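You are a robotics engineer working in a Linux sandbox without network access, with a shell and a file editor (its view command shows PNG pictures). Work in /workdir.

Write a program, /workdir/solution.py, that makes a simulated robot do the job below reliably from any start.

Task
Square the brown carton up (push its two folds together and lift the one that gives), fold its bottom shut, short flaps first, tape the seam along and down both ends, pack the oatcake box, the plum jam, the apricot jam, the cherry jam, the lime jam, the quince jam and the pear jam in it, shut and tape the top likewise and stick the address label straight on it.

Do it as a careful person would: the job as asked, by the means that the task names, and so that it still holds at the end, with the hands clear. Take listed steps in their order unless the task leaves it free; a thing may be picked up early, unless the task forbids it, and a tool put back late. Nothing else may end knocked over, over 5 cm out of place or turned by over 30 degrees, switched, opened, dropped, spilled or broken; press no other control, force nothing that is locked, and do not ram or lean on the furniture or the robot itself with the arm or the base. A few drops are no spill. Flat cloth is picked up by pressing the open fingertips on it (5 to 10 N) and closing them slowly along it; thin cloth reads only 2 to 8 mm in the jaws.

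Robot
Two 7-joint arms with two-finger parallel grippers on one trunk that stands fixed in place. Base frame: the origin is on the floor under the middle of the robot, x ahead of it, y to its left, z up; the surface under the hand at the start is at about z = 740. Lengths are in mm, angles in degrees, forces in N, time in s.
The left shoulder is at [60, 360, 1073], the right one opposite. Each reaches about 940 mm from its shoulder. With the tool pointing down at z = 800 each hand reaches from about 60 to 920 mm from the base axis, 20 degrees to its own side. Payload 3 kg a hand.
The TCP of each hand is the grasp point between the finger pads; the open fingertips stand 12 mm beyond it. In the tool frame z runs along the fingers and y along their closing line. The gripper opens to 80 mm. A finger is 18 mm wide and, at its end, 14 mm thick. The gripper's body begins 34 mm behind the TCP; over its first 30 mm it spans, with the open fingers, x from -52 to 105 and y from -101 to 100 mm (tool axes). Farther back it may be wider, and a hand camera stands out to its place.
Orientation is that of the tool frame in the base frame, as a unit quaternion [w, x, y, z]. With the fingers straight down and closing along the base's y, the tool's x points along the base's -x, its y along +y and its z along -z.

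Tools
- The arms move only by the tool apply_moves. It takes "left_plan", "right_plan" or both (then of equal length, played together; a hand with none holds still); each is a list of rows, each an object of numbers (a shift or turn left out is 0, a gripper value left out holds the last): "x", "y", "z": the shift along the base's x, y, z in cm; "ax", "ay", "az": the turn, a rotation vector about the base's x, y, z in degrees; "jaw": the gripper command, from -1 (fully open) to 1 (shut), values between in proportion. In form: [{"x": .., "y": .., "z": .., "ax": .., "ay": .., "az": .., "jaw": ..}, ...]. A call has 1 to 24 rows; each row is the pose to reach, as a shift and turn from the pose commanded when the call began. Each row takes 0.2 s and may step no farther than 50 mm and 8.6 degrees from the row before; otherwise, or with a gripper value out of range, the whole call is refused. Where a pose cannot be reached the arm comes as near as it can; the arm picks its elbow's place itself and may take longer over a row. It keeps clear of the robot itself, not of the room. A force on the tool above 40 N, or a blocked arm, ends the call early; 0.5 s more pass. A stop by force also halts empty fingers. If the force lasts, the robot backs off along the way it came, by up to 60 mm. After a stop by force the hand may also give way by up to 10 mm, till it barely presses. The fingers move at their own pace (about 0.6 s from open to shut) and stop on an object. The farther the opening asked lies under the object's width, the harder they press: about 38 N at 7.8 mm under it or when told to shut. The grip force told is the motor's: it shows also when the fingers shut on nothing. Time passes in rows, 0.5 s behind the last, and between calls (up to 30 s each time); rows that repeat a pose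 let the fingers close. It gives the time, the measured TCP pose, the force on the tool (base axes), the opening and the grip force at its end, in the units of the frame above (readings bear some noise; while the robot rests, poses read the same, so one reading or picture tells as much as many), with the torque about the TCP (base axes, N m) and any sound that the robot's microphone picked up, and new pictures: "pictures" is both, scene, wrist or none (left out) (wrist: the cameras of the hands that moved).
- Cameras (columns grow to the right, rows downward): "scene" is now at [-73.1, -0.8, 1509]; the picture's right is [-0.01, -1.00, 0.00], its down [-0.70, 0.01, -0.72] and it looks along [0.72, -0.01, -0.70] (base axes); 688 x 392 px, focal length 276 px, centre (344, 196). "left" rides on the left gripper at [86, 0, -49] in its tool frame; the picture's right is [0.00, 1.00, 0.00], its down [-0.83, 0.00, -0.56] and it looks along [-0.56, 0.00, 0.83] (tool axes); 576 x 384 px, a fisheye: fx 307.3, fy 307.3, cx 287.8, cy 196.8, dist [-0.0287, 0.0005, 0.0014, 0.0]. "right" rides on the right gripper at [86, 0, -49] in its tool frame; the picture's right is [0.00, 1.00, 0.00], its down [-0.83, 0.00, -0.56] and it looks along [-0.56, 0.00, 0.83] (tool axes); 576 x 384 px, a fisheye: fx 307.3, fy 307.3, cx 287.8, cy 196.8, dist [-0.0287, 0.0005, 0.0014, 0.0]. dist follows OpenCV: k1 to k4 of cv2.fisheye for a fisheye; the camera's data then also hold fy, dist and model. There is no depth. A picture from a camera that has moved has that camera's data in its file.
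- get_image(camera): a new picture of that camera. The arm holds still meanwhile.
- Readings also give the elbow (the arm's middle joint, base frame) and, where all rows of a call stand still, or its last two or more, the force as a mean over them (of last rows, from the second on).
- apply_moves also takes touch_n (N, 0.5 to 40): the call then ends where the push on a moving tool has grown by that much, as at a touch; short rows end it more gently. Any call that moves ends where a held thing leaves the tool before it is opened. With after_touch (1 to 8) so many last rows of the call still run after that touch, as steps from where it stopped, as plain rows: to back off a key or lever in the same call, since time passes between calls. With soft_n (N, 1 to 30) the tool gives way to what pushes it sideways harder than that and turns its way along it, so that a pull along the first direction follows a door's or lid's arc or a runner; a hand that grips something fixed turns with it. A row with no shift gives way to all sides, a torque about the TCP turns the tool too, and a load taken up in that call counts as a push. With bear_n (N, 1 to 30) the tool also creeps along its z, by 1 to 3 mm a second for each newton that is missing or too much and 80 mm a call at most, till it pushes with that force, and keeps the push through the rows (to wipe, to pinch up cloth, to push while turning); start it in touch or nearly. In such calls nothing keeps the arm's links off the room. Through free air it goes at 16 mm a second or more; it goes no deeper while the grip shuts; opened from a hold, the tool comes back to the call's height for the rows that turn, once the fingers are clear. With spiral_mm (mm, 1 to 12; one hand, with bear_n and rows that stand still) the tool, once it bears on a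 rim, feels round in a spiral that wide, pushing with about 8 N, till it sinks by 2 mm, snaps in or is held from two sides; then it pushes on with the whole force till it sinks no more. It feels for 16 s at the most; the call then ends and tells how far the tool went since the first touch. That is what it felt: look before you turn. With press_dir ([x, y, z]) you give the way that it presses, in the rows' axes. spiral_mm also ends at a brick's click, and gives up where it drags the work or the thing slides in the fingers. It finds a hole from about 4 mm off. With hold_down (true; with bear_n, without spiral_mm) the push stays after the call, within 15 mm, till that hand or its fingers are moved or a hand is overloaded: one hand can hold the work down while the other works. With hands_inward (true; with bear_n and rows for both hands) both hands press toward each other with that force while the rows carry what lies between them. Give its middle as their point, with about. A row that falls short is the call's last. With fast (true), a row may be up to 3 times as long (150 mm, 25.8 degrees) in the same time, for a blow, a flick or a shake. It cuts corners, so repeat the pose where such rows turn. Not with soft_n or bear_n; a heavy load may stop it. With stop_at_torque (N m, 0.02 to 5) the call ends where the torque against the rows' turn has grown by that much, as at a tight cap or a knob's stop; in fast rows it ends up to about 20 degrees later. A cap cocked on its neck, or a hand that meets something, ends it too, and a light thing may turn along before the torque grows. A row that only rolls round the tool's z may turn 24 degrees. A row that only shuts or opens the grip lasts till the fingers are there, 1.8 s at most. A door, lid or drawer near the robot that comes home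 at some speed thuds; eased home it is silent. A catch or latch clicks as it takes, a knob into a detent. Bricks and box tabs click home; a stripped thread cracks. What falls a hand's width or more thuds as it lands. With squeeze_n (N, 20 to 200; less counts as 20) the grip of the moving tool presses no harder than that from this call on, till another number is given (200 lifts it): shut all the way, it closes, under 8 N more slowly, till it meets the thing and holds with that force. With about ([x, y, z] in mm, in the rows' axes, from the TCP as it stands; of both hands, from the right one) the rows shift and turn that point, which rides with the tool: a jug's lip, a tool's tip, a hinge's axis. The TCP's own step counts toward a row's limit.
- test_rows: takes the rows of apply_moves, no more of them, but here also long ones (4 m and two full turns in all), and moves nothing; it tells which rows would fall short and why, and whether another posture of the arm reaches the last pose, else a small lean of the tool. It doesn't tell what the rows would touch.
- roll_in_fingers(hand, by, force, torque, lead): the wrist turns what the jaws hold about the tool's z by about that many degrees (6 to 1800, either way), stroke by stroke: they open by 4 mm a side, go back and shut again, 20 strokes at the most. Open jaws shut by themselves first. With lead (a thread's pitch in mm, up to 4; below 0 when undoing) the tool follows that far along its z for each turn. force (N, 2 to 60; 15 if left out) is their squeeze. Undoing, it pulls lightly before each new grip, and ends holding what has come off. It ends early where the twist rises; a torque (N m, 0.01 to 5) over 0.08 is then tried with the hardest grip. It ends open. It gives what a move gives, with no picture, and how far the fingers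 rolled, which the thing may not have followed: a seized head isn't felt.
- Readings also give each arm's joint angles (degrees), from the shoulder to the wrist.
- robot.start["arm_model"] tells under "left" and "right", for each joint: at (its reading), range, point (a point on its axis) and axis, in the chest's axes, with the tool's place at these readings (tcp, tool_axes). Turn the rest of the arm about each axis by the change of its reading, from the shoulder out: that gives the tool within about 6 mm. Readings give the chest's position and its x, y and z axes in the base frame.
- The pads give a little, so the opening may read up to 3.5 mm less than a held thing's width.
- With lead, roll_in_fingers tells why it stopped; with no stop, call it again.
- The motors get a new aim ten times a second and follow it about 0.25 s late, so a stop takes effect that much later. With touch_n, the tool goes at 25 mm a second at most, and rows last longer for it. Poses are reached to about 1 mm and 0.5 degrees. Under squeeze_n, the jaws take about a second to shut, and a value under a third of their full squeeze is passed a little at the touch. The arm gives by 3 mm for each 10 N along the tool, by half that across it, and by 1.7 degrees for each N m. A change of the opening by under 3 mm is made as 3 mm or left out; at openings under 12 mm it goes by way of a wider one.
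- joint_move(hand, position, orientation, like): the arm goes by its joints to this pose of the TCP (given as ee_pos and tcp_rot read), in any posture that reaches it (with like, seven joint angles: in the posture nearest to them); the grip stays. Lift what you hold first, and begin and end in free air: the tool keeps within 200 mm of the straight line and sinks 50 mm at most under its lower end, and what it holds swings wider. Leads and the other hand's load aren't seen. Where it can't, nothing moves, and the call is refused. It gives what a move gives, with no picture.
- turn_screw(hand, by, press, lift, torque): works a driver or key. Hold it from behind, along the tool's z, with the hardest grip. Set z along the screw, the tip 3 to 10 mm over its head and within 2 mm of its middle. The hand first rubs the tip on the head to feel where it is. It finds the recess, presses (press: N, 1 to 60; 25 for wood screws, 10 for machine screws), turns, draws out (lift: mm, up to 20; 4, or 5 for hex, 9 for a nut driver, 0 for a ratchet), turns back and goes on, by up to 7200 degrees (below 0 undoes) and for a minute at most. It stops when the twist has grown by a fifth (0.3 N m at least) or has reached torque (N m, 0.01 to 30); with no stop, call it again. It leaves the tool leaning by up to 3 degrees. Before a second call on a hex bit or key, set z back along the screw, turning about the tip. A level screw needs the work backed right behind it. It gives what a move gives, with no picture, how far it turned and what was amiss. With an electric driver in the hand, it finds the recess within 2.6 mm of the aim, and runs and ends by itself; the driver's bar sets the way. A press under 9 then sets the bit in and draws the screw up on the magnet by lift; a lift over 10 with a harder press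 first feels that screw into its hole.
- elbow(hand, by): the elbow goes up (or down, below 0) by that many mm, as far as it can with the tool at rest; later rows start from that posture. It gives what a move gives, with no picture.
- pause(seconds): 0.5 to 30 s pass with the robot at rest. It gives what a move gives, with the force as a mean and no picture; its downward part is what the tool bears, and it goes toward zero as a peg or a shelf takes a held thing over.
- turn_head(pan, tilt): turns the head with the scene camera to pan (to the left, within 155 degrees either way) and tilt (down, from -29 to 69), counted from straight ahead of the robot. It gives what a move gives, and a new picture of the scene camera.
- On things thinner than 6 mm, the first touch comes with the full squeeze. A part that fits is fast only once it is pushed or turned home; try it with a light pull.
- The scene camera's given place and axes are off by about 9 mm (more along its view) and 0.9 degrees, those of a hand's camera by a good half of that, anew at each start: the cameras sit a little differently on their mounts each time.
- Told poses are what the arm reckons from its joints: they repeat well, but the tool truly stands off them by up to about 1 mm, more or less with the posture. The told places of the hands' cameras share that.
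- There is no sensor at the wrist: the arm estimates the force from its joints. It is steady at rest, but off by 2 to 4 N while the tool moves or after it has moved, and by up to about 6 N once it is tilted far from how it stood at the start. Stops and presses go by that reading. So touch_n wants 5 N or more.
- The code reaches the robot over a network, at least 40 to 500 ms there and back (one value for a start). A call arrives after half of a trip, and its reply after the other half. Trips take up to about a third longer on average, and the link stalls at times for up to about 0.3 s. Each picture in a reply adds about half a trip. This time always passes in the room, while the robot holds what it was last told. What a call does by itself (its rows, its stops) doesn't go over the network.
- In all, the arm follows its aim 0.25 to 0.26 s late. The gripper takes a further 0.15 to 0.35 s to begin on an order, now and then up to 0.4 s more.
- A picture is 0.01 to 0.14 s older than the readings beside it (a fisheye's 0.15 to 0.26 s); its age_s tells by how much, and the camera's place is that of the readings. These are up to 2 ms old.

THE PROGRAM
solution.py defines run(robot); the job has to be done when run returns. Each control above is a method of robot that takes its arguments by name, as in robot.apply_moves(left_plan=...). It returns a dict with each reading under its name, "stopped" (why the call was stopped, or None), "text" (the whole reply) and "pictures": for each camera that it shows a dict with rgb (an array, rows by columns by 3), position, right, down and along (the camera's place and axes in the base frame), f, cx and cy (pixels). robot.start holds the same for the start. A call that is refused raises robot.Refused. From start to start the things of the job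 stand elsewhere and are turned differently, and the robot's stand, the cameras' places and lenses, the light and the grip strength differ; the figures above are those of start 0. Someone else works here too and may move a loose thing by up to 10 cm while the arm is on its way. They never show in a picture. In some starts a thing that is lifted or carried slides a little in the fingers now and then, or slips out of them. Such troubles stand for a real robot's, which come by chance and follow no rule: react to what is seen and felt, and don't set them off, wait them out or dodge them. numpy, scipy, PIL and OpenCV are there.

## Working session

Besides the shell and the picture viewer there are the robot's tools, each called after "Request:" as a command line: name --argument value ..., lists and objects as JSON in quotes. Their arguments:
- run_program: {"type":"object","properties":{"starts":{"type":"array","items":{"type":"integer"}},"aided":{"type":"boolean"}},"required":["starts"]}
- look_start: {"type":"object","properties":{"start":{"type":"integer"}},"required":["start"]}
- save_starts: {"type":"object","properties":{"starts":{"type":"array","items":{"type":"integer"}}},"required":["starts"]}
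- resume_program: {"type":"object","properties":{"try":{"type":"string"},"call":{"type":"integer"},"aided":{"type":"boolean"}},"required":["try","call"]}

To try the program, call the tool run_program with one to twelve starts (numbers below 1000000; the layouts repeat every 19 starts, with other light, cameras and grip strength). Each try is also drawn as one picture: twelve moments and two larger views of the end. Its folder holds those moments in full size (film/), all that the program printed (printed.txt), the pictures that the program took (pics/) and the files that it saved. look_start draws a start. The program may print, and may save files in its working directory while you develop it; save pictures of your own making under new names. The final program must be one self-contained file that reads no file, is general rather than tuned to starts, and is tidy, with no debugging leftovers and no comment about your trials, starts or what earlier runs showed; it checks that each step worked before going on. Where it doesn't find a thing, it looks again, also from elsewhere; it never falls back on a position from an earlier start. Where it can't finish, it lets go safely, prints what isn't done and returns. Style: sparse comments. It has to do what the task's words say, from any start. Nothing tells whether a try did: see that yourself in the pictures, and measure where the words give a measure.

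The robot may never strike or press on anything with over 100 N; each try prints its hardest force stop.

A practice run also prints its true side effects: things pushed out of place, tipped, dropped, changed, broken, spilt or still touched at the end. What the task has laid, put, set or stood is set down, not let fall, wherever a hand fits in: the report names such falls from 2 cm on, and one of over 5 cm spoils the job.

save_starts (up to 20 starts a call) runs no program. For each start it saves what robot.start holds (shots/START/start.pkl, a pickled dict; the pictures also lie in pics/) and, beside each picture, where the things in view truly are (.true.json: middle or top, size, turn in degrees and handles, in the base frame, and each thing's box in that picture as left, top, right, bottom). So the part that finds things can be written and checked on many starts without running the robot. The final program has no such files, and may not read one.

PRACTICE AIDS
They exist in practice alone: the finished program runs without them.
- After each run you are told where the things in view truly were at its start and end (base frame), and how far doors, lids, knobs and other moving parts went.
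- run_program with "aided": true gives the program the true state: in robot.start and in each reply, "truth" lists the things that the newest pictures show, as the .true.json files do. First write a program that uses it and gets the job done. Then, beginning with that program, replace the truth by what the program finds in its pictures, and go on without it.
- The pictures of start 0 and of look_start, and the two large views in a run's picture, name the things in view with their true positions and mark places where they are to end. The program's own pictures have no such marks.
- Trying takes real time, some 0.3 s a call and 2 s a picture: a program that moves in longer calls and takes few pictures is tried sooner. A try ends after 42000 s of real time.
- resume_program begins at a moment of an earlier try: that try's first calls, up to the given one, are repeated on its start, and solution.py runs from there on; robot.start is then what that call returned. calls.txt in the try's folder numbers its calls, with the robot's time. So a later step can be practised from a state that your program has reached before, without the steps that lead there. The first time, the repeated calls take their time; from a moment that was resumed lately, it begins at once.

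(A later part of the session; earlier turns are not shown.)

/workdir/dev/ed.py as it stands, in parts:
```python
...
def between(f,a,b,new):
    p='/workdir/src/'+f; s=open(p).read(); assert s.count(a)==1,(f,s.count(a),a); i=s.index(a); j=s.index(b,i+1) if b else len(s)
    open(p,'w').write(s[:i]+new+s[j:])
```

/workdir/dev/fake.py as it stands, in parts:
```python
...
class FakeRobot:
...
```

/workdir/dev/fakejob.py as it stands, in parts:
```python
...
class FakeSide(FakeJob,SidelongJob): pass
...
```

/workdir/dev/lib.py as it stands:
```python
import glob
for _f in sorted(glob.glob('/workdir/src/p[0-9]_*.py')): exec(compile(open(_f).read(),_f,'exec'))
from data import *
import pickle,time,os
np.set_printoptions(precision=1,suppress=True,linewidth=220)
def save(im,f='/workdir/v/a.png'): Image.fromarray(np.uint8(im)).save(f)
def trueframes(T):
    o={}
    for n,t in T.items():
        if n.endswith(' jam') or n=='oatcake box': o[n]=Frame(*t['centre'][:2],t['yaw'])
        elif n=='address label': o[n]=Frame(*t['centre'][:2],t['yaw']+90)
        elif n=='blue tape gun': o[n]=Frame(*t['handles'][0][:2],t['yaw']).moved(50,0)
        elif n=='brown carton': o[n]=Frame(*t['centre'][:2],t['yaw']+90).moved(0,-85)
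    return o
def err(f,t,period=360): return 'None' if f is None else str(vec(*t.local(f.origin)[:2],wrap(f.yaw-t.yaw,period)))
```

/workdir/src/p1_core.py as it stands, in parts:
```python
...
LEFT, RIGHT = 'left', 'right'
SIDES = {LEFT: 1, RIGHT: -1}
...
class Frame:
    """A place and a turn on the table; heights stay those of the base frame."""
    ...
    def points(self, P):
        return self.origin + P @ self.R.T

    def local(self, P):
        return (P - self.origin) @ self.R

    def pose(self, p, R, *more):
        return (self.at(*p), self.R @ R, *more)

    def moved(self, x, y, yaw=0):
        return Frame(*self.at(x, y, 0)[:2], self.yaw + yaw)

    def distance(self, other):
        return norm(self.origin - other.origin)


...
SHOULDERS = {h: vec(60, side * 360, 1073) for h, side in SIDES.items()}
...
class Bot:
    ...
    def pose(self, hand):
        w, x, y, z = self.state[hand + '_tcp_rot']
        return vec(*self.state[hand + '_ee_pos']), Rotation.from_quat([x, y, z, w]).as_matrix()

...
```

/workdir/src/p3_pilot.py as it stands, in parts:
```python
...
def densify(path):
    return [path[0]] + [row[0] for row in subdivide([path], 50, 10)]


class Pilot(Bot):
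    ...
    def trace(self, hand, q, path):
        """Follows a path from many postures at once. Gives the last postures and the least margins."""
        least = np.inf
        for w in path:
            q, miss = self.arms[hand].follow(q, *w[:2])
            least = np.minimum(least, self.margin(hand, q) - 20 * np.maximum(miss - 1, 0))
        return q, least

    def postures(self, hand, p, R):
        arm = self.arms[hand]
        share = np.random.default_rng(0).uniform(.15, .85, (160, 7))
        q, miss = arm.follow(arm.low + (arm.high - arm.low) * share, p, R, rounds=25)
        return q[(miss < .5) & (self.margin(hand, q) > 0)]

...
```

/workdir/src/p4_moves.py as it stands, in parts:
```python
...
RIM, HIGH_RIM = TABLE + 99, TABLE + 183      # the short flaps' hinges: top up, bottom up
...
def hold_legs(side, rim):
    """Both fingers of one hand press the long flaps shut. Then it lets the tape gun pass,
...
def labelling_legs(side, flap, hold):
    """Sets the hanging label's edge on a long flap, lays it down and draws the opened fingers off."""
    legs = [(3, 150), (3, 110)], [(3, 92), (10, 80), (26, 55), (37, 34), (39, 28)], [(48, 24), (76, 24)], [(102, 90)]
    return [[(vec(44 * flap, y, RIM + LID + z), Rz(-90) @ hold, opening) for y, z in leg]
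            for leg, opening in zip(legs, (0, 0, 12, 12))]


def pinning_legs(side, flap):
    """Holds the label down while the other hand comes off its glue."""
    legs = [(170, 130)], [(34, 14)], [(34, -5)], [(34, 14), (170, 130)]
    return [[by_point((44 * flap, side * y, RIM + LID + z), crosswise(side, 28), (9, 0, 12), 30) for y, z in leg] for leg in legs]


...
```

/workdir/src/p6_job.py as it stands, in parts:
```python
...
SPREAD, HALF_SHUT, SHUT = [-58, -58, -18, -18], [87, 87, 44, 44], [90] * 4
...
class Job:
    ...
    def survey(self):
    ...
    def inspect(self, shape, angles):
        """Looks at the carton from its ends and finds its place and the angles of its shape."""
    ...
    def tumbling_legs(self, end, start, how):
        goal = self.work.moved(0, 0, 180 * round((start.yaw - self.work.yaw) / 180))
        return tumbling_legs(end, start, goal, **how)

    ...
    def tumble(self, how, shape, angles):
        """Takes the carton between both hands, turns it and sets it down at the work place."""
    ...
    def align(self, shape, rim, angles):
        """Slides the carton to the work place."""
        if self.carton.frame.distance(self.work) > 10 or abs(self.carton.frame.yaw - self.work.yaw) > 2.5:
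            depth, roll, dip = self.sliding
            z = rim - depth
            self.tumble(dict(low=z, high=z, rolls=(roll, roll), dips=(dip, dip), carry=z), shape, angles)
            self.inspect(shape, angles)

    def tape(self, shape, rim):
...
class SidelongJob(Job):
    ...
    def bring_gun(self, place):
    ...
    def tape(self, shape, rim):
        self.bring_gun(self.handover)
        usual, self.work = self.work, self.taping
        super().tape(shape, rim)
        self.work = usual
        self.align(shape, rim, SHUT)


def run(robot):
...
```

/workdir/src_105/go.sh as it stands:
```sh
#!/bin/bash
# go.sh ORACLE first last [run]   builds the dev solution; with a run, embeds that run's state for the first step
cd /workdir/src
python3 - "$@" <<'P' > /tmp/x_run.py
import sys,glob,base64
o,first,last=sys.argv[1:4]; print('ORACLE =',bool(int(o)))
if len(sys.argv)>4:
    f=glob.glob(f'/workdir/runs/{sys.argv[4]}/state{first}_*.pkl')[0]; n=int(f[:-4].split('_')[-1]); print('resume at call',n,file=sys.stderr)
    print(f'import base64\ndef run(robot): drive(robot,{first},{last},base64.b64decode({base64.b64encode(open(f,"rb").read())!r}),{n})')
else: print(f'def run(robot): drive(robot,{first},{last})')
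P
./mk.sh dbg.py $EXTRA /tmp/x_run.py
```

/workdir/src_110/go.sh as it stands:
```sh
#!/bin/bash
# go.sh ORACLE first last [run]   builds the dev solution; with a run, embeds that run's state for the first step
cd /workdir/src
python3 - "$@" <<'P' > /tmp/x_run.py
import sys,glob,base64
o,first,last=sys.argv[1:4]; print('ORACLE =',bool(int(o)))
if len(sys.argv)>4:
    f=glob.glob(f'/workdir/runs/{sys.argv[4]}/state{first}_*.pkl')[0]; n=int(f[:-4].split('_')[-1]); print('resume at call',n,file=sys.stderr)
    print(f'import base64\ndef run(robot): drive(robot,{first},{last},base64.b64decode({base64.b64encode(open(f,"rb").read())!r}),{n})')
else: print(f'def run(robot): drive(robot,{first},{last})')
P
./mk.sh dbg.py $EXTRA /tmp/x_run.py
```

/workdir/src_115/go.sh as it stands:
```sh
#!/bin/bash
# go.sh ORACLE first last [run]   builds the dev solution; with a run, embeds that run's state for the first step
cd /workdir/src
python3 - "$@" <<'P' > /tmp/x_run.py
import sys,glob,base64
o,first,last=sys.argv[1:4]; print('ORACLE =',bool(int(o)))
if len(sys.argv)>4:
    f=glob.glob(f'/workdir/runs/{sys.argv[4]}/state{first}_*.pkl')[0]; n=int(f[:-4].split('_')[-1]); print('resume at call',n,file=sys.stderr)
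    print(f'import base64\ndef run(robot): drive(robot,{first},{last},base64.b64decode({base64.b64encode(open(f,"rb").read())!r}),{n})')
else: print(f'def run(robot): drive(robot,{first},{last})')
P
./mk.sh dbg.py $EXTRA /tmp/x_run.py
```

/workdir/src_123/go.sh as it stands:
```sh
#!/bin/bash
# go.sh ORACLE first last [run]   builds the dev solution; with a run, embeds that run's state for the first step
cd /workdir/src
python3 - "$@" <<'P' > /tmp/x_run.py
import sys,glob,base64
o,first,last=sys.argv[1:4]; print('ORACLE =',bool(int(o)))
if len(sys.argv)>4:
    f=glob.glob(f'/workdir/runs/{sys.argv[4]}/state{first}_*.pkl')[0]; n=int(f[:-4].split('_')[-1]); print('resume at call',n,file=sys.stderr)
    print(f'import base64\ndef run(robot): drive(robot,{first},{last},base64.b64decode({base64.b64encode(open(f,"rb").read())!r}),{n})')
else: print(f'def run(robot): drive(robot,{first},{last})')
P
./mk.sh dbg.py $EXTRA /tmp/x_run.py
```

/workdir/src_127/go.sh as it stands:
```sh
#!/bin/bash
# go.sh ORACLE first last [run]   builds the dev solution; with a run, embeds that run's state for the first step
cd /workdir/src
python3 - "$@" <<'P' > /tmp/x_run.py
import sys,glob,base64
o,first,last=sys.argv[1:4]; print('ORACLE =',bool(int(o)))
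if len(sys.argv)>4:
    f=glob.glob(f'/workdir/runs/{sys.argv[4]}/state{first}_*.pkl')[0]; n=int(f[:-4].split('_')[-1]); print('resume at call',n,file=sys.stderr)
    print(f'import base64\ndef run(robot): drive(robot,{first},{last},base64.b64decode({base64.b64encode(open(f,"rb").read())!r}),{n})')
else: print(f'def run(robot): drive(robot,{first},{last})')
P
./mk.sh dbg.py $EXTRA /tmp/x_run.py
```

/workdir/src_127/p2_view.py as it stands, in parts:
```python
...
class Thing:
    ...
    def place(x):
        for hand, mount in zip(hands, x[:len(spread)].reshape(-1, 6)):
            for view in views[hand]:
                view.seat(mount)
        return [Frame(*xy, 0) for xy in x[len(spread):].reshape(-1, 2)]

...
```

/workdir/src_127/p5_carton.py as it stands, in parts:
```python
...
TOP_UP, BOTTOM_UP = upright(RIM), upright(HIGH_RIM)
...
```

Request:
resume_program --try "131_start24" --call 273 --aided true

```text
start 24: the program ran to its end; ended at 1021 s after 127 calls; force stops 0; side effects: none; picture: runs/134_start24/film.png
truly, at the start (base frame, mm): oatcake box middle [323.0, 628.0, 770.0], turned 107.0 degrees; brown carton inside top [558.0, 540.0, 828.0], turned -50.0 degrees; plum jam middle [411.0, 362.0, 772.0], turned -14.0 degrees; apricot jam middle [291.0, 507.0, 772.0], turned 135.0 degrees; cherry jam middle [255.0, 766.0, 772.0], turned 53.0 degrees; lime jam middle [709.0, 136.0, 772.0], turned 39.0 degrees; quince jam middle [807.0, 29.0, 772.0], turned 22.0 degrees; pear jam middle [735.0, 278.0, 772.0], turned -35.0 degrees; address label middle [444.0, 736.0, 815.0], turned -50.0 degrees; brown carton left bottom flap middle [500.0, 538.0, 749.0], turned to 0.0 degrees (shut 90.0, open 0.0); brown carton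 front bottom flap middle [520.0, 508.0, 742.0], turned to 0.0 degrees (shut 90.0, open 0.0); brown carton left wall middle [570.0, 595.0, 749.0], turned to 2.0 degrees (shut 90.0, open 0.0); label feeder middle [464.0, 753.0, 777.0], turned -50.0 degrees; brown carton left top flap middle [639.0, 653.0, 749.0], turned to 0.0 degrees (shut 90.0, open 0.0); brown carton back bottom flap middle [629.0, 378.0, 752.0], turned to 0.0 degrees (shut 90.0, open 0.0); brown carton front top flap middle [664.0, 628.0, 742.0], turned to 0.0 degrees (shut 90.0, open 0.0)
truly, at the end (base frame, mm): brown carton middle [692.0, 271.0, 877.0], turned 132.0 degrees; oatcake box middle [323.0, 628.0, 770.0], turned 107.0 degrees; brown carton inside top [627.0, 212.0, 919.0], turned 132.0 degrees; plum jam middle [752.0, 557.0, 772.0], turned 1.0 degrees; apricot jam middle [166.0, 702.0, 772.0], turned 149.0 degrees; cherry jam middle [255.0, 766.0, 772.0], turned 53.0 degrees; lime jam middle [387.0, 903.0, 772.0], turned 54.0 degrees; quince jam middle [311.0, 844.0, 772.0], turned 97.0 degrees; pear jam middle [396.0, 826.0, 772.0], turned -80.0 degrees; address label middle [444.0, 736.0, 815.0], turned -50.0 degrees; brown carton right bottom flap middle [574.0, 270.0, 924.0], turned to 86.6 degrees (shut 90.0, open 0.0); brown carton left bottom flap middle [680.0, 154.0, 924.0], turned to 86.6 degrees (shut 90.0, open 0.0); brown carton right wall middle [546.0, 303.0, 874.0], turned to 89.9 degrees (shut 90.0, open 0.0); brown carton back bottom flap middle [584.0, 172.0, 956.0], turned to 41.9 degrees (shut 90.0, open 0.0); brown carton left wall middle [710.0, 123.0, 874.0], turned to 89.9 degrees (shut 90.0, open 0.0); brown carton front bottom flap middle [669.0, 250.0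, 959.0], turned to 42.0 degrees (shut 90.0, open 0.0)
truly, parts that move: brown carton left bottom flap turns from 90 (shut) to 0 (open) degrees: 0 at the start, 0 to 100.6 on the way, 86.6 at the end; brown carton front bottom flap turns from 90 (shut) to 0 (open) degrees: 0 at the start, 0 to 87.2 on the way, 42 at the end; brown carton left wall turns from 90 (shut) to 0 (open) degrees: 2 at the start, 2 to 91.1 on the way, 89.9 at the end; brown carton left top flap turns from 90 (shut) to 0 (open) degrees: 0 at the start, 0 to 1.2 on the way, 1.2 at the end; brown carton back bottom flap turns from 90 (shut) to 0 (open) degrees: 0 at the start, 0 to 88 on the way, 41.9 at the end; brown carton front top flap turns from 90 (shut) to 0 (open) degrees: 0 at the start, 0 to 0 on the way, 0 at the end; brown carton right bottom flap turns from 90 (shut) to 0 (open) degrees: -0 at the start, -0 to 101.9 on the way, 86.6 at the end; brown carton right wall turns from 90 (shut) to 0 (open) degrees: 89.5 at the start, 88.9 to 91.1 on the way, 89.9 at the end
away carton [ 85.7 -89.7] -2.3 hands [-18.1   1.3] 0.3 [-1.7  0.9  1.9] [ 3.2 -1.1 -0.8] [876.0, 876.0, 876.0]
away carton [  70.3 -179.3] -2.4 hands [-7.6  1.2] 0.6 [-2.4  2.4  1.4] [ 1.7  0.2 -2.2] [874.0, 874.0]
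away carton [ 75.  -89.1] -2.3 hands [-8.   0.6] 0.3 [-1.7 -0.7  0.6] [ 0.9  0.7 -1.5] [874.0, 875.0]
away carton [ 56.6 -82.1] -24.0 hands [11.5  1.1] -0.1 [-2.1 -1.2  0.4] [ 2.4  1.  -1.5] [876.0, 876.0]
away carton [ 63.7 -89.1] -2.3 hands [3.1 0.8] 0.4 [-2.2  1.2  0.3] [ 2.   1.  -2.8] [874.0, 874.0]
away carton [  69.3 -178.9] -2.3 hands [-6.2  0.4] 0.4 [-1.   0.9 -0.6] [ 2.4  1.1 -1.4] [874.0, 874.0]
```

```bash
cd /workdir/dev; cat > t125.py <<'E'
from fake import *
r=FakeRobot(5); job=FakeSide(r); r.job=job; job.n=5; job.survey(); b=job.bot
b.things=[]; T=b.table; N=T.moved(0,T.local(SHOULDERS[RIGHT])[1])
def best(hand,path):
    path=densify(path); Q=b.postures(hand,*path[0][:2])
    if not len(Q): return -99
    return round(b.trace(hand,Q,path)[1].max())
depth,roll,dip=job.sliding; z=RIM-depth
for x,l,yaw in (72,100,-2),(92,100,-2),(95,100,-3),(100,100,-5),(100,60,-5),(100,130,-5),(105,100,-7),(110,100,-10):
    f=N.moved(x,l,yaw); over=-T.local(f.points(np.array([(i*89,j*124,0) for i in(-1,1) for j in (-1,1)])))[:,0].min()
    print((x,l,yaw),'overhang %.0f'%over,'slide',[best(h,sum(tumbling_legs(s,job.taping,f,z,z,(roll,roll),(dip,dip),z),[])) for h,s in SIDES.items()],
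      'pin',best(RIGHT,[f.pose(*w) for w in sum(pinning_legs(-1,-1),[])]),'lay',best(LEFT,[f.pose(*w) for w in sum(labelling_legs(1,-1,job.label_hold),[])]))
for x,l,yaw in (68,10,-2),(68,10,-5),(60,10,-2),(68,30,-2),(72,10,0):
  f=N.moved(x,l,yaw)
  print((x,l,yaw),'hold',[best(LEFT,[f.pose(*w) for w in sum(hold_legs(1,rim),[])]) for rim in (HIGH_RIM,RIM)])
E
OMP_NUM_THREADS=1 python3 t125.py; cd ..; python3 dev/lg.py 132 688 718 | cut -c1-220; python3 - <<'E'
import json
for r in map(json.loads,open('/workdir/runs/132_start24/log.jsonl')):
    if 688<=r['n']<=716 and 'left_joint angles' in r: print(r['n'],[round(a) for a in r['left_joint angles']])
E
```

```text
(72, 100, -2) overhang 21 slide [27, 15] pin 77 lay 39
(92, 100, -2) overhang 1 slide [32, 15] pin 31 lay 47
(95, 100, -3) overhang 0 slide [32, 15] pin 38 lay 49
(100, 100, -5) overhang -1 slide [35, 15] pin 51 lay 53
(100, 60, -5) overhang -1 slide [37, 15] pin 20 lay 66
(100, 130, -5) overhang -1 slide [31, 15] pin 64 lay 44
(105, 100, -7) overhang -2 slide [37, 15] pin 62 lay 58
(110, 100, -10) overhang -1 slide [37, 15] pin 75 lay 65
(68, 10, -2) hold [55, 33]
(68, 10, -5) hold [62, 42]
(60, 10, -2) hold [52, 30]
(68, 30, -2) hold [51, 29]
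(72, 10, 0) hold [52, 30]
688 apply travel:2214>travel:797>play:249 l[556 240 967]F[-3 1 -2]w80 r[768 0 1080]F[0 0 -6]w22 
689 apply set_out:807>change_posture:832>play:249 l[556 240 967]F[-3 1 -2]w80 r[768 0 1080]F[0 0 -6]w22 
690 apply set_out:807>change_posture:837>play:249 l[556 240 967]F[-3 1 -2]w80 r[768 0 1080]F[0 0 -6]w22 
691 joint set_out:807>change_posture:841>reposture:307 l[556 240 967]F[-3 1 -2]w80 r[768 0 1080]F[0 0 -6]w22 
692 apply travel:2214>travel:797>play:249 l[556 240 967]F[-3 1 -2]w80 r[768 0 1080]F[0 0 -6]w22 
692 MARGIN left -4 tape>run_tape>begin
693 apply tape:1834>run_tape:1871>play:249 l[557 240 914]F[-1 0 1]w80 r[767 0 1080]F[-1 -1 -7]w22 
694 apply tape:1834>run_tape:1872>play:249 l[557 240 860]F[-1 0 10]w40 r[767 0 1080]F[-1 0 -6]w22 
695 apply tape:1834>run_tape:1874>play:249 l[557 240 860]F[0 0 9]w40 r[772 -6 950]F[0 -1 -5]w22 
696 apply tape:1834>run_tape:1876>play:249 l[557 240 860]F[-2 0 10]w40 r[752 18 951]F[4 -4 -5]w22 heard: rip
697 apply tape:1834>run_tape:1877>play:249 l[557 240 860]F[-2 -1 10]w40 r[758 10 1008]F[0 0 -4]w22 heard: snap, rip, rip
698 apply tape:1834>run_tape:1877>play:249 l[557 240 859]F[-3 -1 10]w40 r[713 62 1033]F[1 -1 1]w22 heard: rip
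699 apply press:301>shift:279>play:249 l[557 240 859]F[-3 -1 10]w40 r[713 62 1033]F[1 -1 1]w22 
700 apply press:301>shift:279>play:249 l[557 240 859]F[-3 -1 10]w40 r[713 62 1033]F[1 -2 3]w22 
701 apply tape:1834>run_tape:1880>play:249 l[557 240 859]F[-3 -1 10]w40 r[654 129 1035]F[2 -2 4]w22 heard: rip, rip, rip
702 apply tape:1834>run_tape:1881>play:249 l[556 240 868]F[0 -2 -1]w39 r[654 129 1035]F[2 -2 4]w22 
703 apply tape:1834>run_tape:1882>play:249 l[296 467 1145]F[-1 0 -1]w80 r[654 130 1035]F[1 0 3]w22 
704 apply tape:1834>run_tape:1883>play:249 l[296 467 1145]F[0 0 -2]w80 r[565 230 1043]F[0 -4 7]w22 heard: rip, rip
705 apply tape:1834>run_tape:1883>play:249 l[296 467 1145]F[0 0 -2]w80 r[479 329 1028]F[1 -2 3]w22 heard: rip, rip
706 apply tape:1834>run_tape:1883>play:249 l[296 467 1145]F[2 -1 -1]w80 r[422 393 959]F[-1 -3 -1]w22 
707 apply tape:1834>run_tape:1884>play:249 l[627 160 1032]F[-1 0 -3]w80 r[422 393 960]F[-1 0 -1]w22 
708 apply tape:1834>run_tape:1886>play:249 l[656 166 878]F[2 0 0]w80 r[422 393 960]F[-2 0 0]w22 
709 apply tape:1834>run_tape:1887>play:249 l[655 166 856]F[-4 3 7]w80 r[422 393 960]F[-2 0 0]w22 
710 apply tape:1834>run_tape:1888>play:249 l[656 165 856]F[-2 2 6]w80 r[405 408 922]F[-5 5 -4]w22 heard: rip
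711 apply tape:1834>run_tape:1889>play:249 l[656 165 857]F[0 0 5]w80 r[407 406 883]F[-6 5 -4]w22 heard: rip, snap, rip
712 apply tape:1834>run_tape:1890>play:249 l[656 165 857]F[0 0 6]w80 r[418 397 939]F[-1 -3 -6]w23 
713 apply tape:1834>run_tape:1891>play:249 l[545 200 1135]F[1 1 -2]w80 r[418 396 938]F[0 -1 -6]w23 
714 elbow tape:1834>run_tape:1892>mind_elbow:859 l[546 200 1135]F[-1 1 -1]w80 r[418 396 939]F[0 -2 -6]w23 left hand out of reach, approached as far as the arm can: row 1
715 apply tape:1834>run_tape:1893>play:249 l[277 489 1165]F[0 -2 -1]w80 r[418 396 939]F[-1 -1 -4]w23 
716 apply run_tape:1894>handle:1547>play:249 l[277 489 1165]F[0 0 -1]w80 r[680 99 1149]F[-1 -1 -6]w22 heard: snap
717 apply travel:2214>travel:797>play:249 l[277 489 1165]F[-1 1 -2]w80 r[744 50 998]F[0 -1 -4]w22 
718 apply travel:2214>travel:797>play:249 l[277 489 1165]F[-1 -2 -1]w80 r[804 4 857]F[0 0 -5]w22 
688 [0, -3, 14, 145, 49, 21, -78]
689 [0, -3, 14, 145, 49, 21, -78]
690 [0, -3, 14, 145, 49, 21, -78]
691 [0, -3, 14, 145, 49, 21, -78]
692 [0, -3, 14, 145, 49, 21, -78]
693 [1, 5, 15, 143, 61, 16, -90]
694 [-1, 15, 18, 139, 77, 10, -107]
695 [-1, 15, 18, 139, 77, 10, -107]
696 [-1, 15, 18, 139, 77, 10, -107]
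697 [-1, 15, 18, 139, 77, 10, -107]
698 [-1, 15, 18, 139, 77, 10, -107]
699 [-1, 15, 18, 139, 77, 10, -107]
700 [-1, 15, 18, 139, 77, 10, -107]
701 [-1, 15, 18, 139, 77, 10, -107]
702 [0, 13, 18, 140, 74, 11, -104]
703 [-32, -57, 4, 154, 6, 83, -79]
704 [-32, -57, 4, 154, 6, 83, -79]
705 [-32, -57, 4, 154, 6, 83, -79]
706 [-32, -57, 4, 154, 6, 83, -79]
707 [-24, 14, 46, 112, -11, 57, -22]
708 [-17, 33, 37, 110, -27, 43, -13]
709 [-16, 36, 35, 110, -29, 41, -12]
710 [-16, 36, 35, 110, -29, 41, -12]
711 [-16, 36, 35, 110, -29, 41, -12]
712 [-16, 36, 35, 110, -29, 41, -12]
713 [-31, -14, 45, 120, 12, 68, -40]
714 [-31, -14, 45, 120, 12, 68, -40]
715 [-35, -58, 1, 151, 3, 86, -83]
716 [-35, -58, 1, 151, 3, 86, -83]
```

```bash
cd /workdir/dev; cat > e.py <<'E'
from ed import *
between('p6_job.py',"    def align(self, shape, rim, angles):","    def tape(self, shape, rim):\n        angles",'''    def align(self, shape, rim, angles):
        """Slides the carton to the work place."""
        depth, roll, dip = self.sliding
        z = rim - depth
        for _ in range(2):
            if self.carton.frame.distance(self.work) > 10 or abs(self.carton.frame.yaw - self.work.yaw) > 2.5:
                self.tumble(dict(low=z, high=z, rolls=(roll, roll), dips=(dip, dip), carry=z), shape, angles)
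                self.inspect(shape, angles)

''')
between('p6_job.py',"    def tape(self, shape, rim):\n        self.bring_gun","\n\ndef run(robot)",'''    def tape(self, shape, rim):
        """The carton is turned before it is slid, since in doing both at once it drifts toward the table's edge."""
        self.bring_gun(self.handover)
        usual, self.work = self.work, Frame(self.work.x, self.work.y, self.taping.yaw)
        self.align(shape, rim, HALF_SHUT)
        self.work = self.taping
        super().tape(shape, rim)
        self.work = usual if shape is BOTTOM_UP else self.taping.moved(30, 100, -3)
        self.align(shape, rim, SHUT)
''')
E
python3 e.py; tail -32 ../src/p6_job.py; time V=1 A=1 N=40 OMP_NUM_THREADS=1 python3 fake.py 5 2>&1 | cut -c1-200
```

```text
            bot.travel({LEFT: [(frame.at(0, 0, TABLE + 43), first, 80), (goal.at(0, 0, TABLE + 25), last)]})
            with suppress(Stopped):
                bot.press({LEFT: -UP}, lambda: bot.force(LEFT)[2], 15, 3, 30)
                bot.play({LEFT: [(goal.at(0, 0, bot.aim[LEFT][0][2]), last)]}, step=10, degrees=3, rest=1)
                self.carton.frame = Frame(goal.x, goal.y, frame.yaw + twist / 2)
            bot.shift({LEFT: 40 * UP}, step=10)
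            self.inspect(lying, [0])
        raise Trouble('the flat carton does not come round')

    def tape(self, shape, rim):
        """The carton is turned before it is slid, since in doing both at once it drifts toward the table's edge."""
        self.bring_gun(self.handover)
        usual, self.work = self.work, Frame(self.work.x, self.work.y, self.taping.yaw)
        self.align(shape, rim, HALF_SHUT)
        self.work = self.taping
        super().tape(shape, rim)
        self.work = usual if shape is BOTTOM_UP else self.taping.moved(30, 100, -3)
        self.align(shape, rim, SHUT)


def run(robot):
    table, _ = find_bench(robot)
    job = SidelongJob(robot) if table.local(SHOULDERS[RIGHT])[0] < -620 else Job(robot)
    names, steps = zip(*job.steps())
    for i, step in enumerate(steps):
        try:
            step()
        except Exception as trouble:
            print(f'Stopped: {trouble}. Not done:', ', '.join(names[i:]))
            job.give_up()
            return
    print('The carton is packed, taped and labelled.')
5: t=1794 calls=672 jm=21 moved=8 longJM 488 left square:542>open_out:552>make_room:438>stand_at:109>travel:143
    longJM 369 left pack:718>stow:732>put:281>travel:143
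    longJM 435 left stick_label:781>lay_label:765>travel:143
    longJM 609 left stand_at:109>travel:143
l arc stand_at:109 15->20 [  2. -46. -16. 161. -13.  65.  -4.] 15
l JM  stand_at:109 -14->40 [ -6. -39. -31. 148. -32.  73. -63.] [ -69.  -22.   25.  150.   11.   43. -177.]
l arc stand_aside:427>put_on_table:309>put:281 12->28 [-73.   0.  41. 150.  -1.  72.  -1.] [-54.  10. -10. 137. -12.  74. -12.]
l JM  bring_gun:869>make_room:438>stand_at:109 -57->44 [ -67.    2.   35.  145.   11.   62. -165.] [-41. -37.  -0. 156.  -0.  60.   3.]
l arc stand_aside:427>put_on_table:309>put:281 6->27 [-25.  42.  38.  95. -30.  54.  84.] [-84.  11.  26. 133.  -8.  38. -38.]
l JM  urn_round:882>make_room:438>stand_at:109 -33->40 [-84.  13.  26. 133. -10.  35. -36.] [-37. -37.  -5. 156.  -3.  60.   6.]
l JM  >open_out:552>make_room:438>stand_at:109 -42->44 [  12.   57.  -43.   68.   46.   81. -148.] [-41. -37.  -0. 156.  -0.  60.   3.]
r arc tumble:577 40->44 [-10.  33.  55.  98. -19.  54. -41.] 29
r arc 7>bring_gun:866>look_for:184>look_at:848 13->51 [ -6.  42.  56.  74. -21.  76. -66.] 15
l arc e:899>align:626>inspect:196>stand_at:109 14->18 [ -7. -39.  -4. 169. 100.  30.  16.] 29
l arc tape:901>tape:631>align:625>tumble:577 14->18 [-14. -40.  -8. 153.   9.  62. -71.] 29
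r arc e:631>align:626>inspect:196>stand_at:109 12->24 [ 3. 63. 42. 48. 27. 73. 44.] 29
l arc :901>tape:632>run_tape:666>get_ready:656 -26->52 [ -3. -32.  -6. 148.  10.  56. -61.] 29
r arc :901>tape:632>run_tape:666>get_ready:657 -183->5 [ 13.  60.  20.  66. -22.  37.   3.] [ -23.   41.   70.   92. -101.   11. -116.]
l arc tape:901>tape:632>run_tape:668 54->54 [  3. -13.  -9. 147. 107.  54.  44.] 29
r arc tumble:577 0->41 [-15.  57.  74.  79. -43.  75. -56.] [ -19.   68.   69.   89.   25.   47. -106.]
l arc pack:718>stow:732>put:281 18->26 [-36.  36. -21.  95.  15.  57.  -8.] [-58.  -8.  61. 133.  -8.  46.  28.]
l arc 718>stow:723>fetch:452>pick:844>pick:244 12->33 [-61. -19.  40. 141.  15.  55. -11.] [-66.  -2.  -5. 163. -15.  23. -53.]
l JM  pack:718>stow:732>put:281 15->35 [-25.  47.  19.  76. -14.  65.  20.] [  70.   -1.  -56.  126.   16.   58. -155.]
l arc pack:718>stow:732>put:281 -13->8 [ -4.  28. -58. 124.  39.  56.  17.] 29
l JM  shut:603>inspect:196>stand_at:109 -8->41 [ 47. -16. -62. 143.  -3.  43.   9.] [ 39. -30. -60. 141. -14.  56. -80.]
l arc tape:899>align:625>tumble:577 14->28 [ 42.  55. -39.  61.  32.  74. -13.] 15
l arc e:899>align:626>inspect:196>stand_at:109 5->24 [ 32. -33. -49. 165. 120.  20. -23.] 29
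l arc tape:901>tape:631>align:625>tumble:577 21->25 [  1. -39. -24. 161.  -3.  50. -65.] 29
r arc e:631>align:626>inspect:196>stand_at:109 12->22 [ 5. 67. 36. 51. 32. 70. 37.] 29
l arc :901>tape:632>run_tape:666>get_ready:656 -26->60 [ 12. -29. -21. 155.   2.  44. -56.] 29
r arc :901>tape:632>run_tape:666>get_ready:657 -170->5 [ 17.  59.  13.  66. -13.  36.  -1.] [ -26.   49.   79.   93. -105.   18. -119.]
l arc tape:901>tape:632>run_tape:668 31->33 [ 22. -14. -27. 146. 106.  51.  42.] 29
r arc >return_gun:486>put_on_table:309>put:281 0->34 [ -20.   66.   81.   88. -126.   28. -124.] [ -8.  79.  66.  62. -75.  55.  19.]
r arc n_gun:488>drag_gun:467>pick:844>pick:244 11->40 [ -8.  79.  66.  62. -75.  55.  19.] [-19.  60.  51.  93. -74.  30.  34.]
l JM  stick_label:779>peel_label:745 16->16 [ -5. -29. -20. 154.   5.  50. -77.] [ 56.  31. -90. 154. 140.  27. -26.]
l JM  stick_label:781>lay_label:765 -11->6 [  74.   23. -109.  151.  127.   16.  -20.] [ 125.   25. -124.  147.   86.   50.  -20.]
l JM  stick_label:782>inspect:196>stand_at:109 -2->8 [ 114.   19. -122.  157.   91.   52.  -41.] [ 117.   33. -145.  152.   38.   60. -103.]
l arc stick_label:787 11->14 [ 117.   33. -145.  152.   38.   60. -103.] 15
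l JM  stick_label:792>inspect:196>stand_at:109 11->22 [ 72.  14. -64. 147.  26.  29. -65.] [ 16. -36. -42. 154. -13.  51. -63.]
l JM  stand_at:109 -11->54 [ 21.  52. -25.  60.  20.  72.  -8.] [-22. -39. -19. 156. -13.  62.  14.]
real	1m24.818s
user	1m23.504s
sys	0m0.474s
```

```bash
cd /workdir/dev; time N=6 OMP_NUM_THREADS=1 timeout 570 python3 fake.py 0 1 2 3 4 6 7 8 9 10 11 12 13 14 15 16 17 18 2>&1 | cut -c1-170; cd ../src; ./go.sh 0 0 99
```

```text
0: t=1129 calls=408 jm=10 moved=6 
1: t=1091 calls=396 jm=6 moved=6 near oatcake box 2 left square:542>open_out:552>make_room:435>stand_aside:427>pick:256>take:264
2: t=1151 calls=419 jm=10 moved=7 
3: t=1089 calls=396 jm=6 moved=6 
4: t=1114 calls=406 jm=10 moved=6 longJM 374 left pack:718>stow:723>fetch:452>pick:244>travel:143
    longJM 351 right stick_label:787>travel:143
6: t=1081 calls=396 jm=6 moved=6 longJM 351 right stick_label:787>travel:143
7: t=1149 calls=420 jm=6 moved=8 
8: t=1190 calls=432 jm=15 moved=7 CHOOSE oatcake box room-11 stretch664 left plan 28 from [ 656.9  222.4 1033.8] q [ -5.4  13.6  16.  107.5  11.9  59.9 -96.1] entry [715.
    CHOOSE oatcake box room-11 stretch664 left plan 28 from [ 656.9  222.4 1033.8] q [ -5.4  13.6  16.  107.5  11.9  59.9 -96.1] entry [715. 450. 842.] room 26 n=113 best
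9: t=1111 calls=404 jm=8 moved=6 
10: t=1052 calls=383 jm=4 moved=6 longJM 521 right tape:632>run_tape:666>get_ready:657>travel:143
    longJM 351 right stick_label:787>travel:143
11: t=1209 calls=446 jm=10 moved=9 longJM 491 right tape:632>run_tape:666>get_ready:657>travel:143
    longJM 450 right tape:632>run_tape:693>return_gun:486>put_on_table:309>put:281>travel:143
12: t=1137 calls=412 jm=11 moved=6 
13: t=1195 calls=438 jm=17 moved=7 longJM 385 right tape:632>run_tape:693>return_gun:486>put_on_table:309>put:281>travel:143
14: t=1108 calls=404 jm=9 moved=6 
15: t=1161 calls=433 jm=11 moved=9 longJM 375 left pack:718>stow:723>fetch:452>pick:244>travel:143
    longJM 393 right pack:718>stow:732>put:281>travel:143
    longJM 510 right tape:632>run_tape:666>get_ready:657>travel:143
    longJM 369 right tape:632>run_tape:693>return_gun:486>put_on_table:309>put:281>travel:143
16: t=1097 calls=396 jm=5 moved=6 
17: t=1084 calls=395 jm=6 moved=6 longJM 407 right tape:632>run_tape:693>return_gun:486>put_on_table:309>put:281>travel:143
18: t=1136 calls=416 jm=9 moved=7 
real	4m25.659s
user	8m26.777s
sys	0m0.960s
```

Request:
run_program --starts '[5,43,62,81]' --aided true

```text
start 5: the program ran to its end; ended at 1012 s after 480 calls; force stops 0; side effects: none; picture: runs/135_start5/film.png
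truly, at the start (base frame, mm): oatcake box middle [323.0, 628.0, 770.0], turned 107.0 degrees; brown carton inside top [558.0, 540.0, 828.0], turned -50.0 degrees; plum jam middle [411.0, 362.0, 772.0], turned -14.0 degrees; apricot jam middle [291.0, 507.0, 772.0], turned 135.0 degrees; cherry jam middle [255.0, 766.0, 772.0], turned 53.0 degrees; lime jam middle [709.0, 136.0, 772.0], turned 39.0 degrees; quince jam middle [807.0, 29.0, 772.0], turned 22.0 degrees; pear jam middle [735.0, 278.0, 772.0], turned -35.0 degrees; address label middle [444.0, 736.0, 815.0], turned -50.0 degrees; brown carton left bottom flap middle [500.0, 538.0, 749.0], turned to 0.0 degrees (shut 90.0, open 0.0); brown carton front bottom flap middle [520.0, 508.0, 742.0], turned to 0.0 degrees (shut 90.0, open 0.0); brown carton left wall middle [570.0, 595.0, 749.0], turned to 2.0 degrees (shut 90.0, open 0.0); brown carton back bottom flap middle [629.0, 378.0, 752.0], turned to 0.0 degrees (shut 90.0, open 0.0); label feeder middle [464.0, 753.0, 777.0], turned -50.0 degrees; brown carton right bottom flap middle [654.0, 353.0, 745.0], turned to -0.0 degrees (shut 90.0, open 0.0)
truly, at the end (base frame, mm): brown carton middle [688.0, 276.0, 877.0], turned 136.0 degrees; oatcake box middle [323.0, 628.0, 770.0], turned 107.0 degrees; brown carton inside top [627.0, 212.0, 919.0], turned 136.0 degrees; plum jam middle [528.0, 640.0, 772.0], turned 1.0 degrees; cherry jam middle [255.0, 766.0, 772.0], turned 53.0 degrees; lime jam middle [417.0, 920.0, 772.0], turned 54.0 degrees; quince jam middle [367.0, 835.0, 772.0], turned 8.0 degrees; address label middle [444.0, 736.0, 815.0], turned -50.0 degrees; brown carton right wall middle [540.0, 298.0, 874.0], turned to 89.9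 degrees (shut 90.0, open 0.0); brown carton right bottom flap middle [570.0, 267.0, 921.0], turned to 89.7 degrees (shut 90.0, open 0.0); brown carton front bottom flap middle [657.0, 244.0, 926.0], turned to 90.0 degrees (shut 90.0, open 0.0); brown carton back bottom flap middle [597.0, 181.0, 924.0], turned to 89.6 degrees (shut 90.0, open 0.0); brown carton right top flap middle [542.0, 299.0, 784.0], turned to 0.7 degrees (shut 90.0, open 0.0); brown carton back wall middle [568.0, 151.0, 872.0], turned to 90.1 degrees (shut 90.0, open 0.0); brown carton left bottom flap middle [684.0, 158.0, 921.0], turned to 89.7 degrees (shut 90.0, open 0.0); brown carton front top flap middle [689.0, 277.0, 783.0], turned to 1.1 degrees (shut 90.0, open 0.0)
truly, parts that move: brown carton left bottom flap turns from 90 (shut) to 0 (open) degrees: 0 at the start, 0 to 100.5 on the way, 89.7 at the end; brown carton front bottom flap turns from 90 (shut) to 0 (open) degrees: 0 at the start, 0 to 90.1 on the way, 90 at the end; brown carton left wall turns from 90 (shut) to 0 (open) degrees: 2 at the start, 2 to 135 on the way, 89.9 at the end; brown carton back bottom flap turns from 90 (shut) to 0 (open) degrees: 0 at the start, 0 to 89.7 on the way, 89.6 at the end; brown carton right bottom flap turns from 90 (shut) to 0 (open) degrees: -0 at the start, -0 to 101.4 on the way, 89.7 at the end; brown carton back wall turns from 90 (shut) to 0 (open) degrees: 178 at the start, 45 to 178 on the way, 90.1 at the end; brown carton back top flap turns from 90 (shut) to 0 (open) degrees: 0 at the start, 0 to 0.5 on the way, 0.4 at the end; brown carton left top flap turns from 90 (shut) to 0 (open) degrees: 0 at the start, 0 to 1.5 on the way, 0.7 at the end
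FAIL 6 taping the bottom 478 <lambda>:2007>tape:2106>align:1828>tumble:1780>begin:1720>travel:2218>travel:795>set_out:811>require:36 NoWay('no safe way for the arm')

start 43: the program ran to its end; ended at 1291 s after 542 calls; force stops 0; side effects: none; picture: runs/135_start43/film.png
truly, at the start (base frame, mm): oatcake box middle [323.0, 628.0, 770.0], turned 107.0 degrees; brown carton inside top [558.0, 540.0, 828.0], turned -50.0 degrees; plum jam middle [411.0, 362.0, 772.0], turned -14.0 degrees; apricot jam middle [291.0, 507.0, 772.0], turned 135.0 degrees; cherry jam middle [255.0, 766.0, 772.0], turned 53.0 degrees; lime jam middle [709.0, 136.0, 772.0], turned 39.0 degrees; quince jam middle [807.0, 29.0, 772.0], turned 22.0 degrees; pear jam middle [735.0, 278.0, 772.0], turned -35.0 degrees; address label middle [444.0, 736.0, 815.0], turned -50.0 degrees; brown carton left bottom flap middle [500.0, 538.0, 749.0], turned to 0.0 degrees (shut 90.0, open 0.0); brown carton front bottom flap middle [520.0, 508.0, 742.0], turned to 0.0 degrees (shut 90.0, open 0.0); brown carton right bottom flap middle [654.0, 353.0, 745.0], turned to -0.0 degrees (shut 90.0, open 0.0)
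truly, at the end (base frame, mm): brown carton middle [685.0, 272.0, 877.0], turned 139.0 degrees; oatcake box middle [323.0, 628.0, 770.0], turned 107.0 degrees; brown carton inside top [627.0, 206.0, 919.0], turned 139.0 degrees; apricot jam middle [759.0, 529.0, 772.0], turned 120.0 degrees; cherry jam middle [255.0, 766.0, 772.0], turned 53.0 degrees; lime jam middle [426.0, 892.0, 772.0], turned 24.0 degrees; quince jam middle [302.0, 846.0, 772.0], turned 127.0 degrees; pear jam middle [345.0, 789.0, 772.0], turned 40.0 degrees; address label middle [444.0, 736.0, 815.0], turned -50.0 degrees; brown carton right wall middle [536.0, 287.0, 874.0], turned to 89.9 degrees (shut 90.0, open 0.0); brown carton right bottom flap middle [568.0, 258.0, 921.0], turned to 89.7 degrees (shut 90.0, open 0.0); brown carton front bottom flap middle [656.0, 239.0, 926.0], turned to 90.0 degrees (shut 90.0, open 0.0); brown carton back bottom flap middle [598.0, 173.0, 924.0], turned to 89.6 degrees (shut 90.0, open 0.0); brown carton right top flap middle [539.0, 289.0, 784.0], turned to 1.0 degrees (shut 90.0, open 0.0); brown carton back wall middle [570.0, 142.0, 872.0], turned to 90.1 degrees (shut 90.0, open 0.0); brown carton left bottom flap middle [686.0, 154.0, 921.0], turned to 89.7 degrees (shut 90.0, open 0.0)
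truly, parts that move: brown carton left bottom flap turns from 90 (shut) to 0 (open) degrees: 0 at the start, 0 to 100.8 on the way, 89.7 at the end; brown carton front bottom flap turns from 90 (shut) to 0 (open) degrees: 0 at the start, 0 to 90.1 on the way, 90 at the end; brown carton right bottom flap turns from 90 (shut) to 0 (open) degrees: -0 at the start, -0 to 101.6 on the way, 89.7 at the end; brown carton left wall turns from 90 (shut) to 0 (open) degrees: 2 at the start, 2 to 135 on the way, 89.9 at the end; brown carton back bottom flap turns from 90 (shut) to 0 (open) degrees: 0 at the start, 0 to 89.7 on the way, 89.6 at the end; brown carton left top flap turns from 90 (shut) to 0 (open) degrees: 0 at the start, 0 to 1.4 on the way, 0.3 at the end; brown carton front top flap turns from 90 (shut) to 0 (open) degrees: 0 at the start, 0 to 1.3 on the way, 1 at the end; brown carton right wall turns from 90 (shut) to 0 (open) degrees: 2 at the start, 2 to 135 on the way, 89.9 at the end
FAIL 6 taping the bottom 540 <lambda>:2007>tape:2106>align:1828>tumble:1780>begin:1720>travel:2218>travel:795>set_out:811>require:36 NoWay('no safe way for the arm')

start 62: the program ran to its end; ended at 435 s after 216 calls; force stops 0; side effects: none; picture: runs/135_start62/film.png
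truly, at the start (base frame, mm): oatcake box middle [323.0, 628.0, 770.0], turned 107.0 degrees; brown carton inside top [558.0, 540.0, 828.0], turned -50.0 degrees; plum jam middle [411.0, 362.0, 772.0], turned -14.0 degrees; apricot jam middle [291.0, 507.0, 772.0], turned 135.0 degrees; cherry jam middle [255.0, 766.0, 772.0], turned 53.0 degrees; lime jam middle [709.0, 136.0, 772.0], turned 39.0 degrees; quince jam middle [807.0, 29.0, 772.0], turned 22.0 degrees; pear jam middle [735.0, 278.0, 772.0], turned -35.0 degrees; address label middle [444.0, 736.0, 815.0], turned -50.0 degrees; brown carton left bottom flap middle [500.0, 538.0, 749.0], turned to 0.0 degrees (shut 90.0, open 0.0); brown carton front bottom flap middle [520.0, 508.0, 742.0], turned to 0.0 degrees (shut 90.0, open 0.0); brown carton left wall middle [570.0, 595.0, 749.0], turned to 2.0 degrees (shut 90.0, open 0.0); brown carton back bottom flap middle [629.0, 378.0, 752.0], turned to 0.0 degrees (shut 90.0, open 0.0); brown carton right bottom flap middle [654.0, 353.0, 745.0], turned to -0.0 degrees (shut 90.0, open 0.0); label feeder middle [464.0, 753.0, 777.0], turned -50.0 degrees
truly, at the end (base frame, mm): oatcake box middle [323.0, 628.0, 770.0], turned 107.0 degrees; brown carton inside top [524.0, 187.0, 828.0], turned -2.0 degrees; plum jam middle [216.0, 680.0, 772.0], turned 61.0 degrees; apricot jam middle [378.0, 520.0, 772.0], turned 120.0 degrees; cherry jam middle [255.0, 766.0, 772.0], turned 53.0 degrees; lime jam middle [428.0, 893.0, 772.0], turned 24.0 degrees; quince jam middle [369.0, 832.0, 772.0], turned 8.0 degrees; pear jam middle [276.0, 858.0, 772.0], turned 40.0 degrees; address label middle [444.0, 736.0, 815.0], turned -50.0 degrees; brown carton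 left bottom flap middle [488.0, 143.0, 749.0], turned to 0.0 degrees (shut 90.0, open 0.0); brown carton back top flap middle [699.0, 320.0, 751.0], turned to 0.4 degrees (shut 90.0, open 0.0)
truly, parts that move: brown carton left bottom flap turns from 90 (shut) to 0 (open) degrees: 0 at the start, 0 to 0 on the way, 0 at the end; brown carton front bottom flap turns from 90 (shut) to 0 (open) degrees: 0 at the start, 0 to 0 on the way, 0 at the end; brown carton left wall turns from 90 (shut) to 0 (open) degrees: 2 at the start, 2 to 2 on the way, 2 at the end; brown carton back bottom flap turns from 90 (shut) to 0 (open) degrees: 0 at the start, 0 to 0.5 on the way, 0.4 at the end; brown carton right bottom flap turns from 90 (shut) to 0 (open) degrees: -0 at the start, -0.1 to -0 on the way, -0.1 at the end; brown carton left top flap turns from 90 (shut) to 0 (open) degrees: 0 at the start, 0 to 0 on the way, 0 at the end; brown carton front top flap turns from 90 (shut) to 0 (open) degrees: 0 at the start, 0 to 0 on the way, 0 at the end; brown carton right wall turns from 90 (shut) to 0 (open) degrees: 2 at the start, 2 to 2 on the way, 2 at the end
FAIL 2 turning the flat carton 214 turn_round:2095>inspect:1405 Trouble('the carton is not as it should be')

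start 81: the program ran to its end; ended at 1031 s after 447 calls; force stops 0; side effects: none; picture: runs/135_start81/film.png
truly, at the start (base frame, mm): oatcake box middle [323.0, 628.0, 770.0], turned 107.0 degrees; brown carton inside top [558.0, 540.0, 828.0], turned -50.0 degrees; plum jam middle [411.0, 362.0, 772.0], turned -14.0 degrees; apricot jam middle [291.0, 507.0, 772.0], turned 135.0 degrees; cherry jam middle [255.0, 766.0, 772.0], turned 53.0 degrees; lime jam middle [709.0, 136.0, 772.0], turned 39.0 degrees; quince jam middle [807.0, 29.0, 772.0], turned 22.0 degrees; pear jam middle [735.0, 278.0, 772.0], turned -35.0 degrees; address label middle [444.0, 736.0, 815.0], turned -50.0 degrees; brown carton left bottom flap middle [500.0, 538.0, 749.0], turned to 0.0 degrees (shut 90.0, open 0.0); brown carton front bottom flap middle [520.0, 508.0, 742.0], turned to 0.0 degrees (shut 90.0, open 0.0); brown carton right bottom flap middle [654.0, 353.0, 745.0], turned to -0.0 degrees (shut 90.0, open 0.0); brown carton back bottom flap middle [629.0, 378.0, 752.0], turned to 0.0 degrees (shut 90.0, open 0.0); brown carton left wall middle [570.0, 595.0, 749.0], turned to 2.0 degrees (shut 90.0, open 0.0); brown carton back wall middle [701.0, 438.0, 752.0], turned to 178.0 degrees (shut 90.0, open 0.0); label feeder middle [464.0, 753.0, 777.0], turned -50.0 degrees
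truly, at the end (base frame, mm): brown carton middle [695.0, 274.0, 877.0], turned 136.0 degrees; oatcake box middle [323.0, 628.0, 770.0], turned 107.0 degrees; brown carton inside top [634.0, 211.0, 919.0], turned 136.0 degrees; apricot jam middle [321.0, 839.0, 772.0], turned 90.0 degrees; cherry jam middle [255.0, 766.0, 772.0], turned 53.0 degrees; lime jam middle [388.0, 904.0, 772.0], turned 54.0 degrees; quince jam middle [769.0, 520.0, 772.0], turned -53.0 degrees; pear jam middle [328.0, 744.0, 772.0], turned -20.0 degrees; address label middle [444.0, 736.0, 815.0], turned -50.0 degrees; brown carton right wall middle [547.0, 296.0, 874.0], turned to 90.0 degrees (shut 90.0, open 0.0); brown carton right bottom flap middle [577.0, 266.0, 921.0], turned to 89.7 degrees (shut 90.0, open 0.0); brown carton front bottom flap middle [664.0, 242.0, 926.0], turned to 90.0 degrees (shut 90.0, open 0.0); brown carton right top flap middle [549.0, 298.0, 784.0], turned to 0.5 degrees (shut 90.0, open 0.0); brown carton back bottom flap middle [604.0, 179.0, 924.0], turned to 89.6 degrees (shut 90.0, open 0.0); brown carton back wall middle [575.0, 149.0, 872.0], turned to 90.0 degrees (shut 90.0, open 0.0); brown carton left bottom flap middle [691.0, 156.0, 921.0], turned to 89.7 degrees (shut 90.0, open 0.0)
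truly, parts that move: brown carton left bottom flap turns from 90 (shut) to 0 (open) degrees: 0 at the start, 0 to 100.3 on the way, 89.7 at the end; brown carton front bottom flap turns from 90 (shut) to 0 (open) degrees: 0 at the start, 0 to 90 on the way, 90 at the end; brown carton right bottom flap turns from 90 (shut) to 0 (open) degrees: -0 at the start, -0.2 to 101.8 on the way, 89.7 at the end; brown carton back bottom flap turns from 90 (shut) to 0 (open) degrees: 0 at the start, 0 to 89.6 on the way, 89.6 at the end; brown carton left wall turns from 90 (shut) to 0 (open) degrees: 2 at the start, 2 to 134.9 on the way, 90 at the end; brown carton back wall turns from 90 (shut) to 0 (open) degrees: 178 at the start, 45.1 to 178 on the way, 90 at the end; brown carton left top flap turns from 90 (shut) to 0 (open) degrees: 0 at the start, 0 to 0.2 on the way, 0.2 at the end; brown carton front top flap turns from 90 (shut) to 0 (open) degrees: 0 at the start, -0.1 to 0.9 on the way, 0.9 at the end
FAIL 6 taping the bottom 445 <lambda>:2007>tape:2106>align:1828>tumble:1780>begin:1720>travel:2218>travel:795>set_out:811>require:36 NoWay('no safe way for the arm')
```

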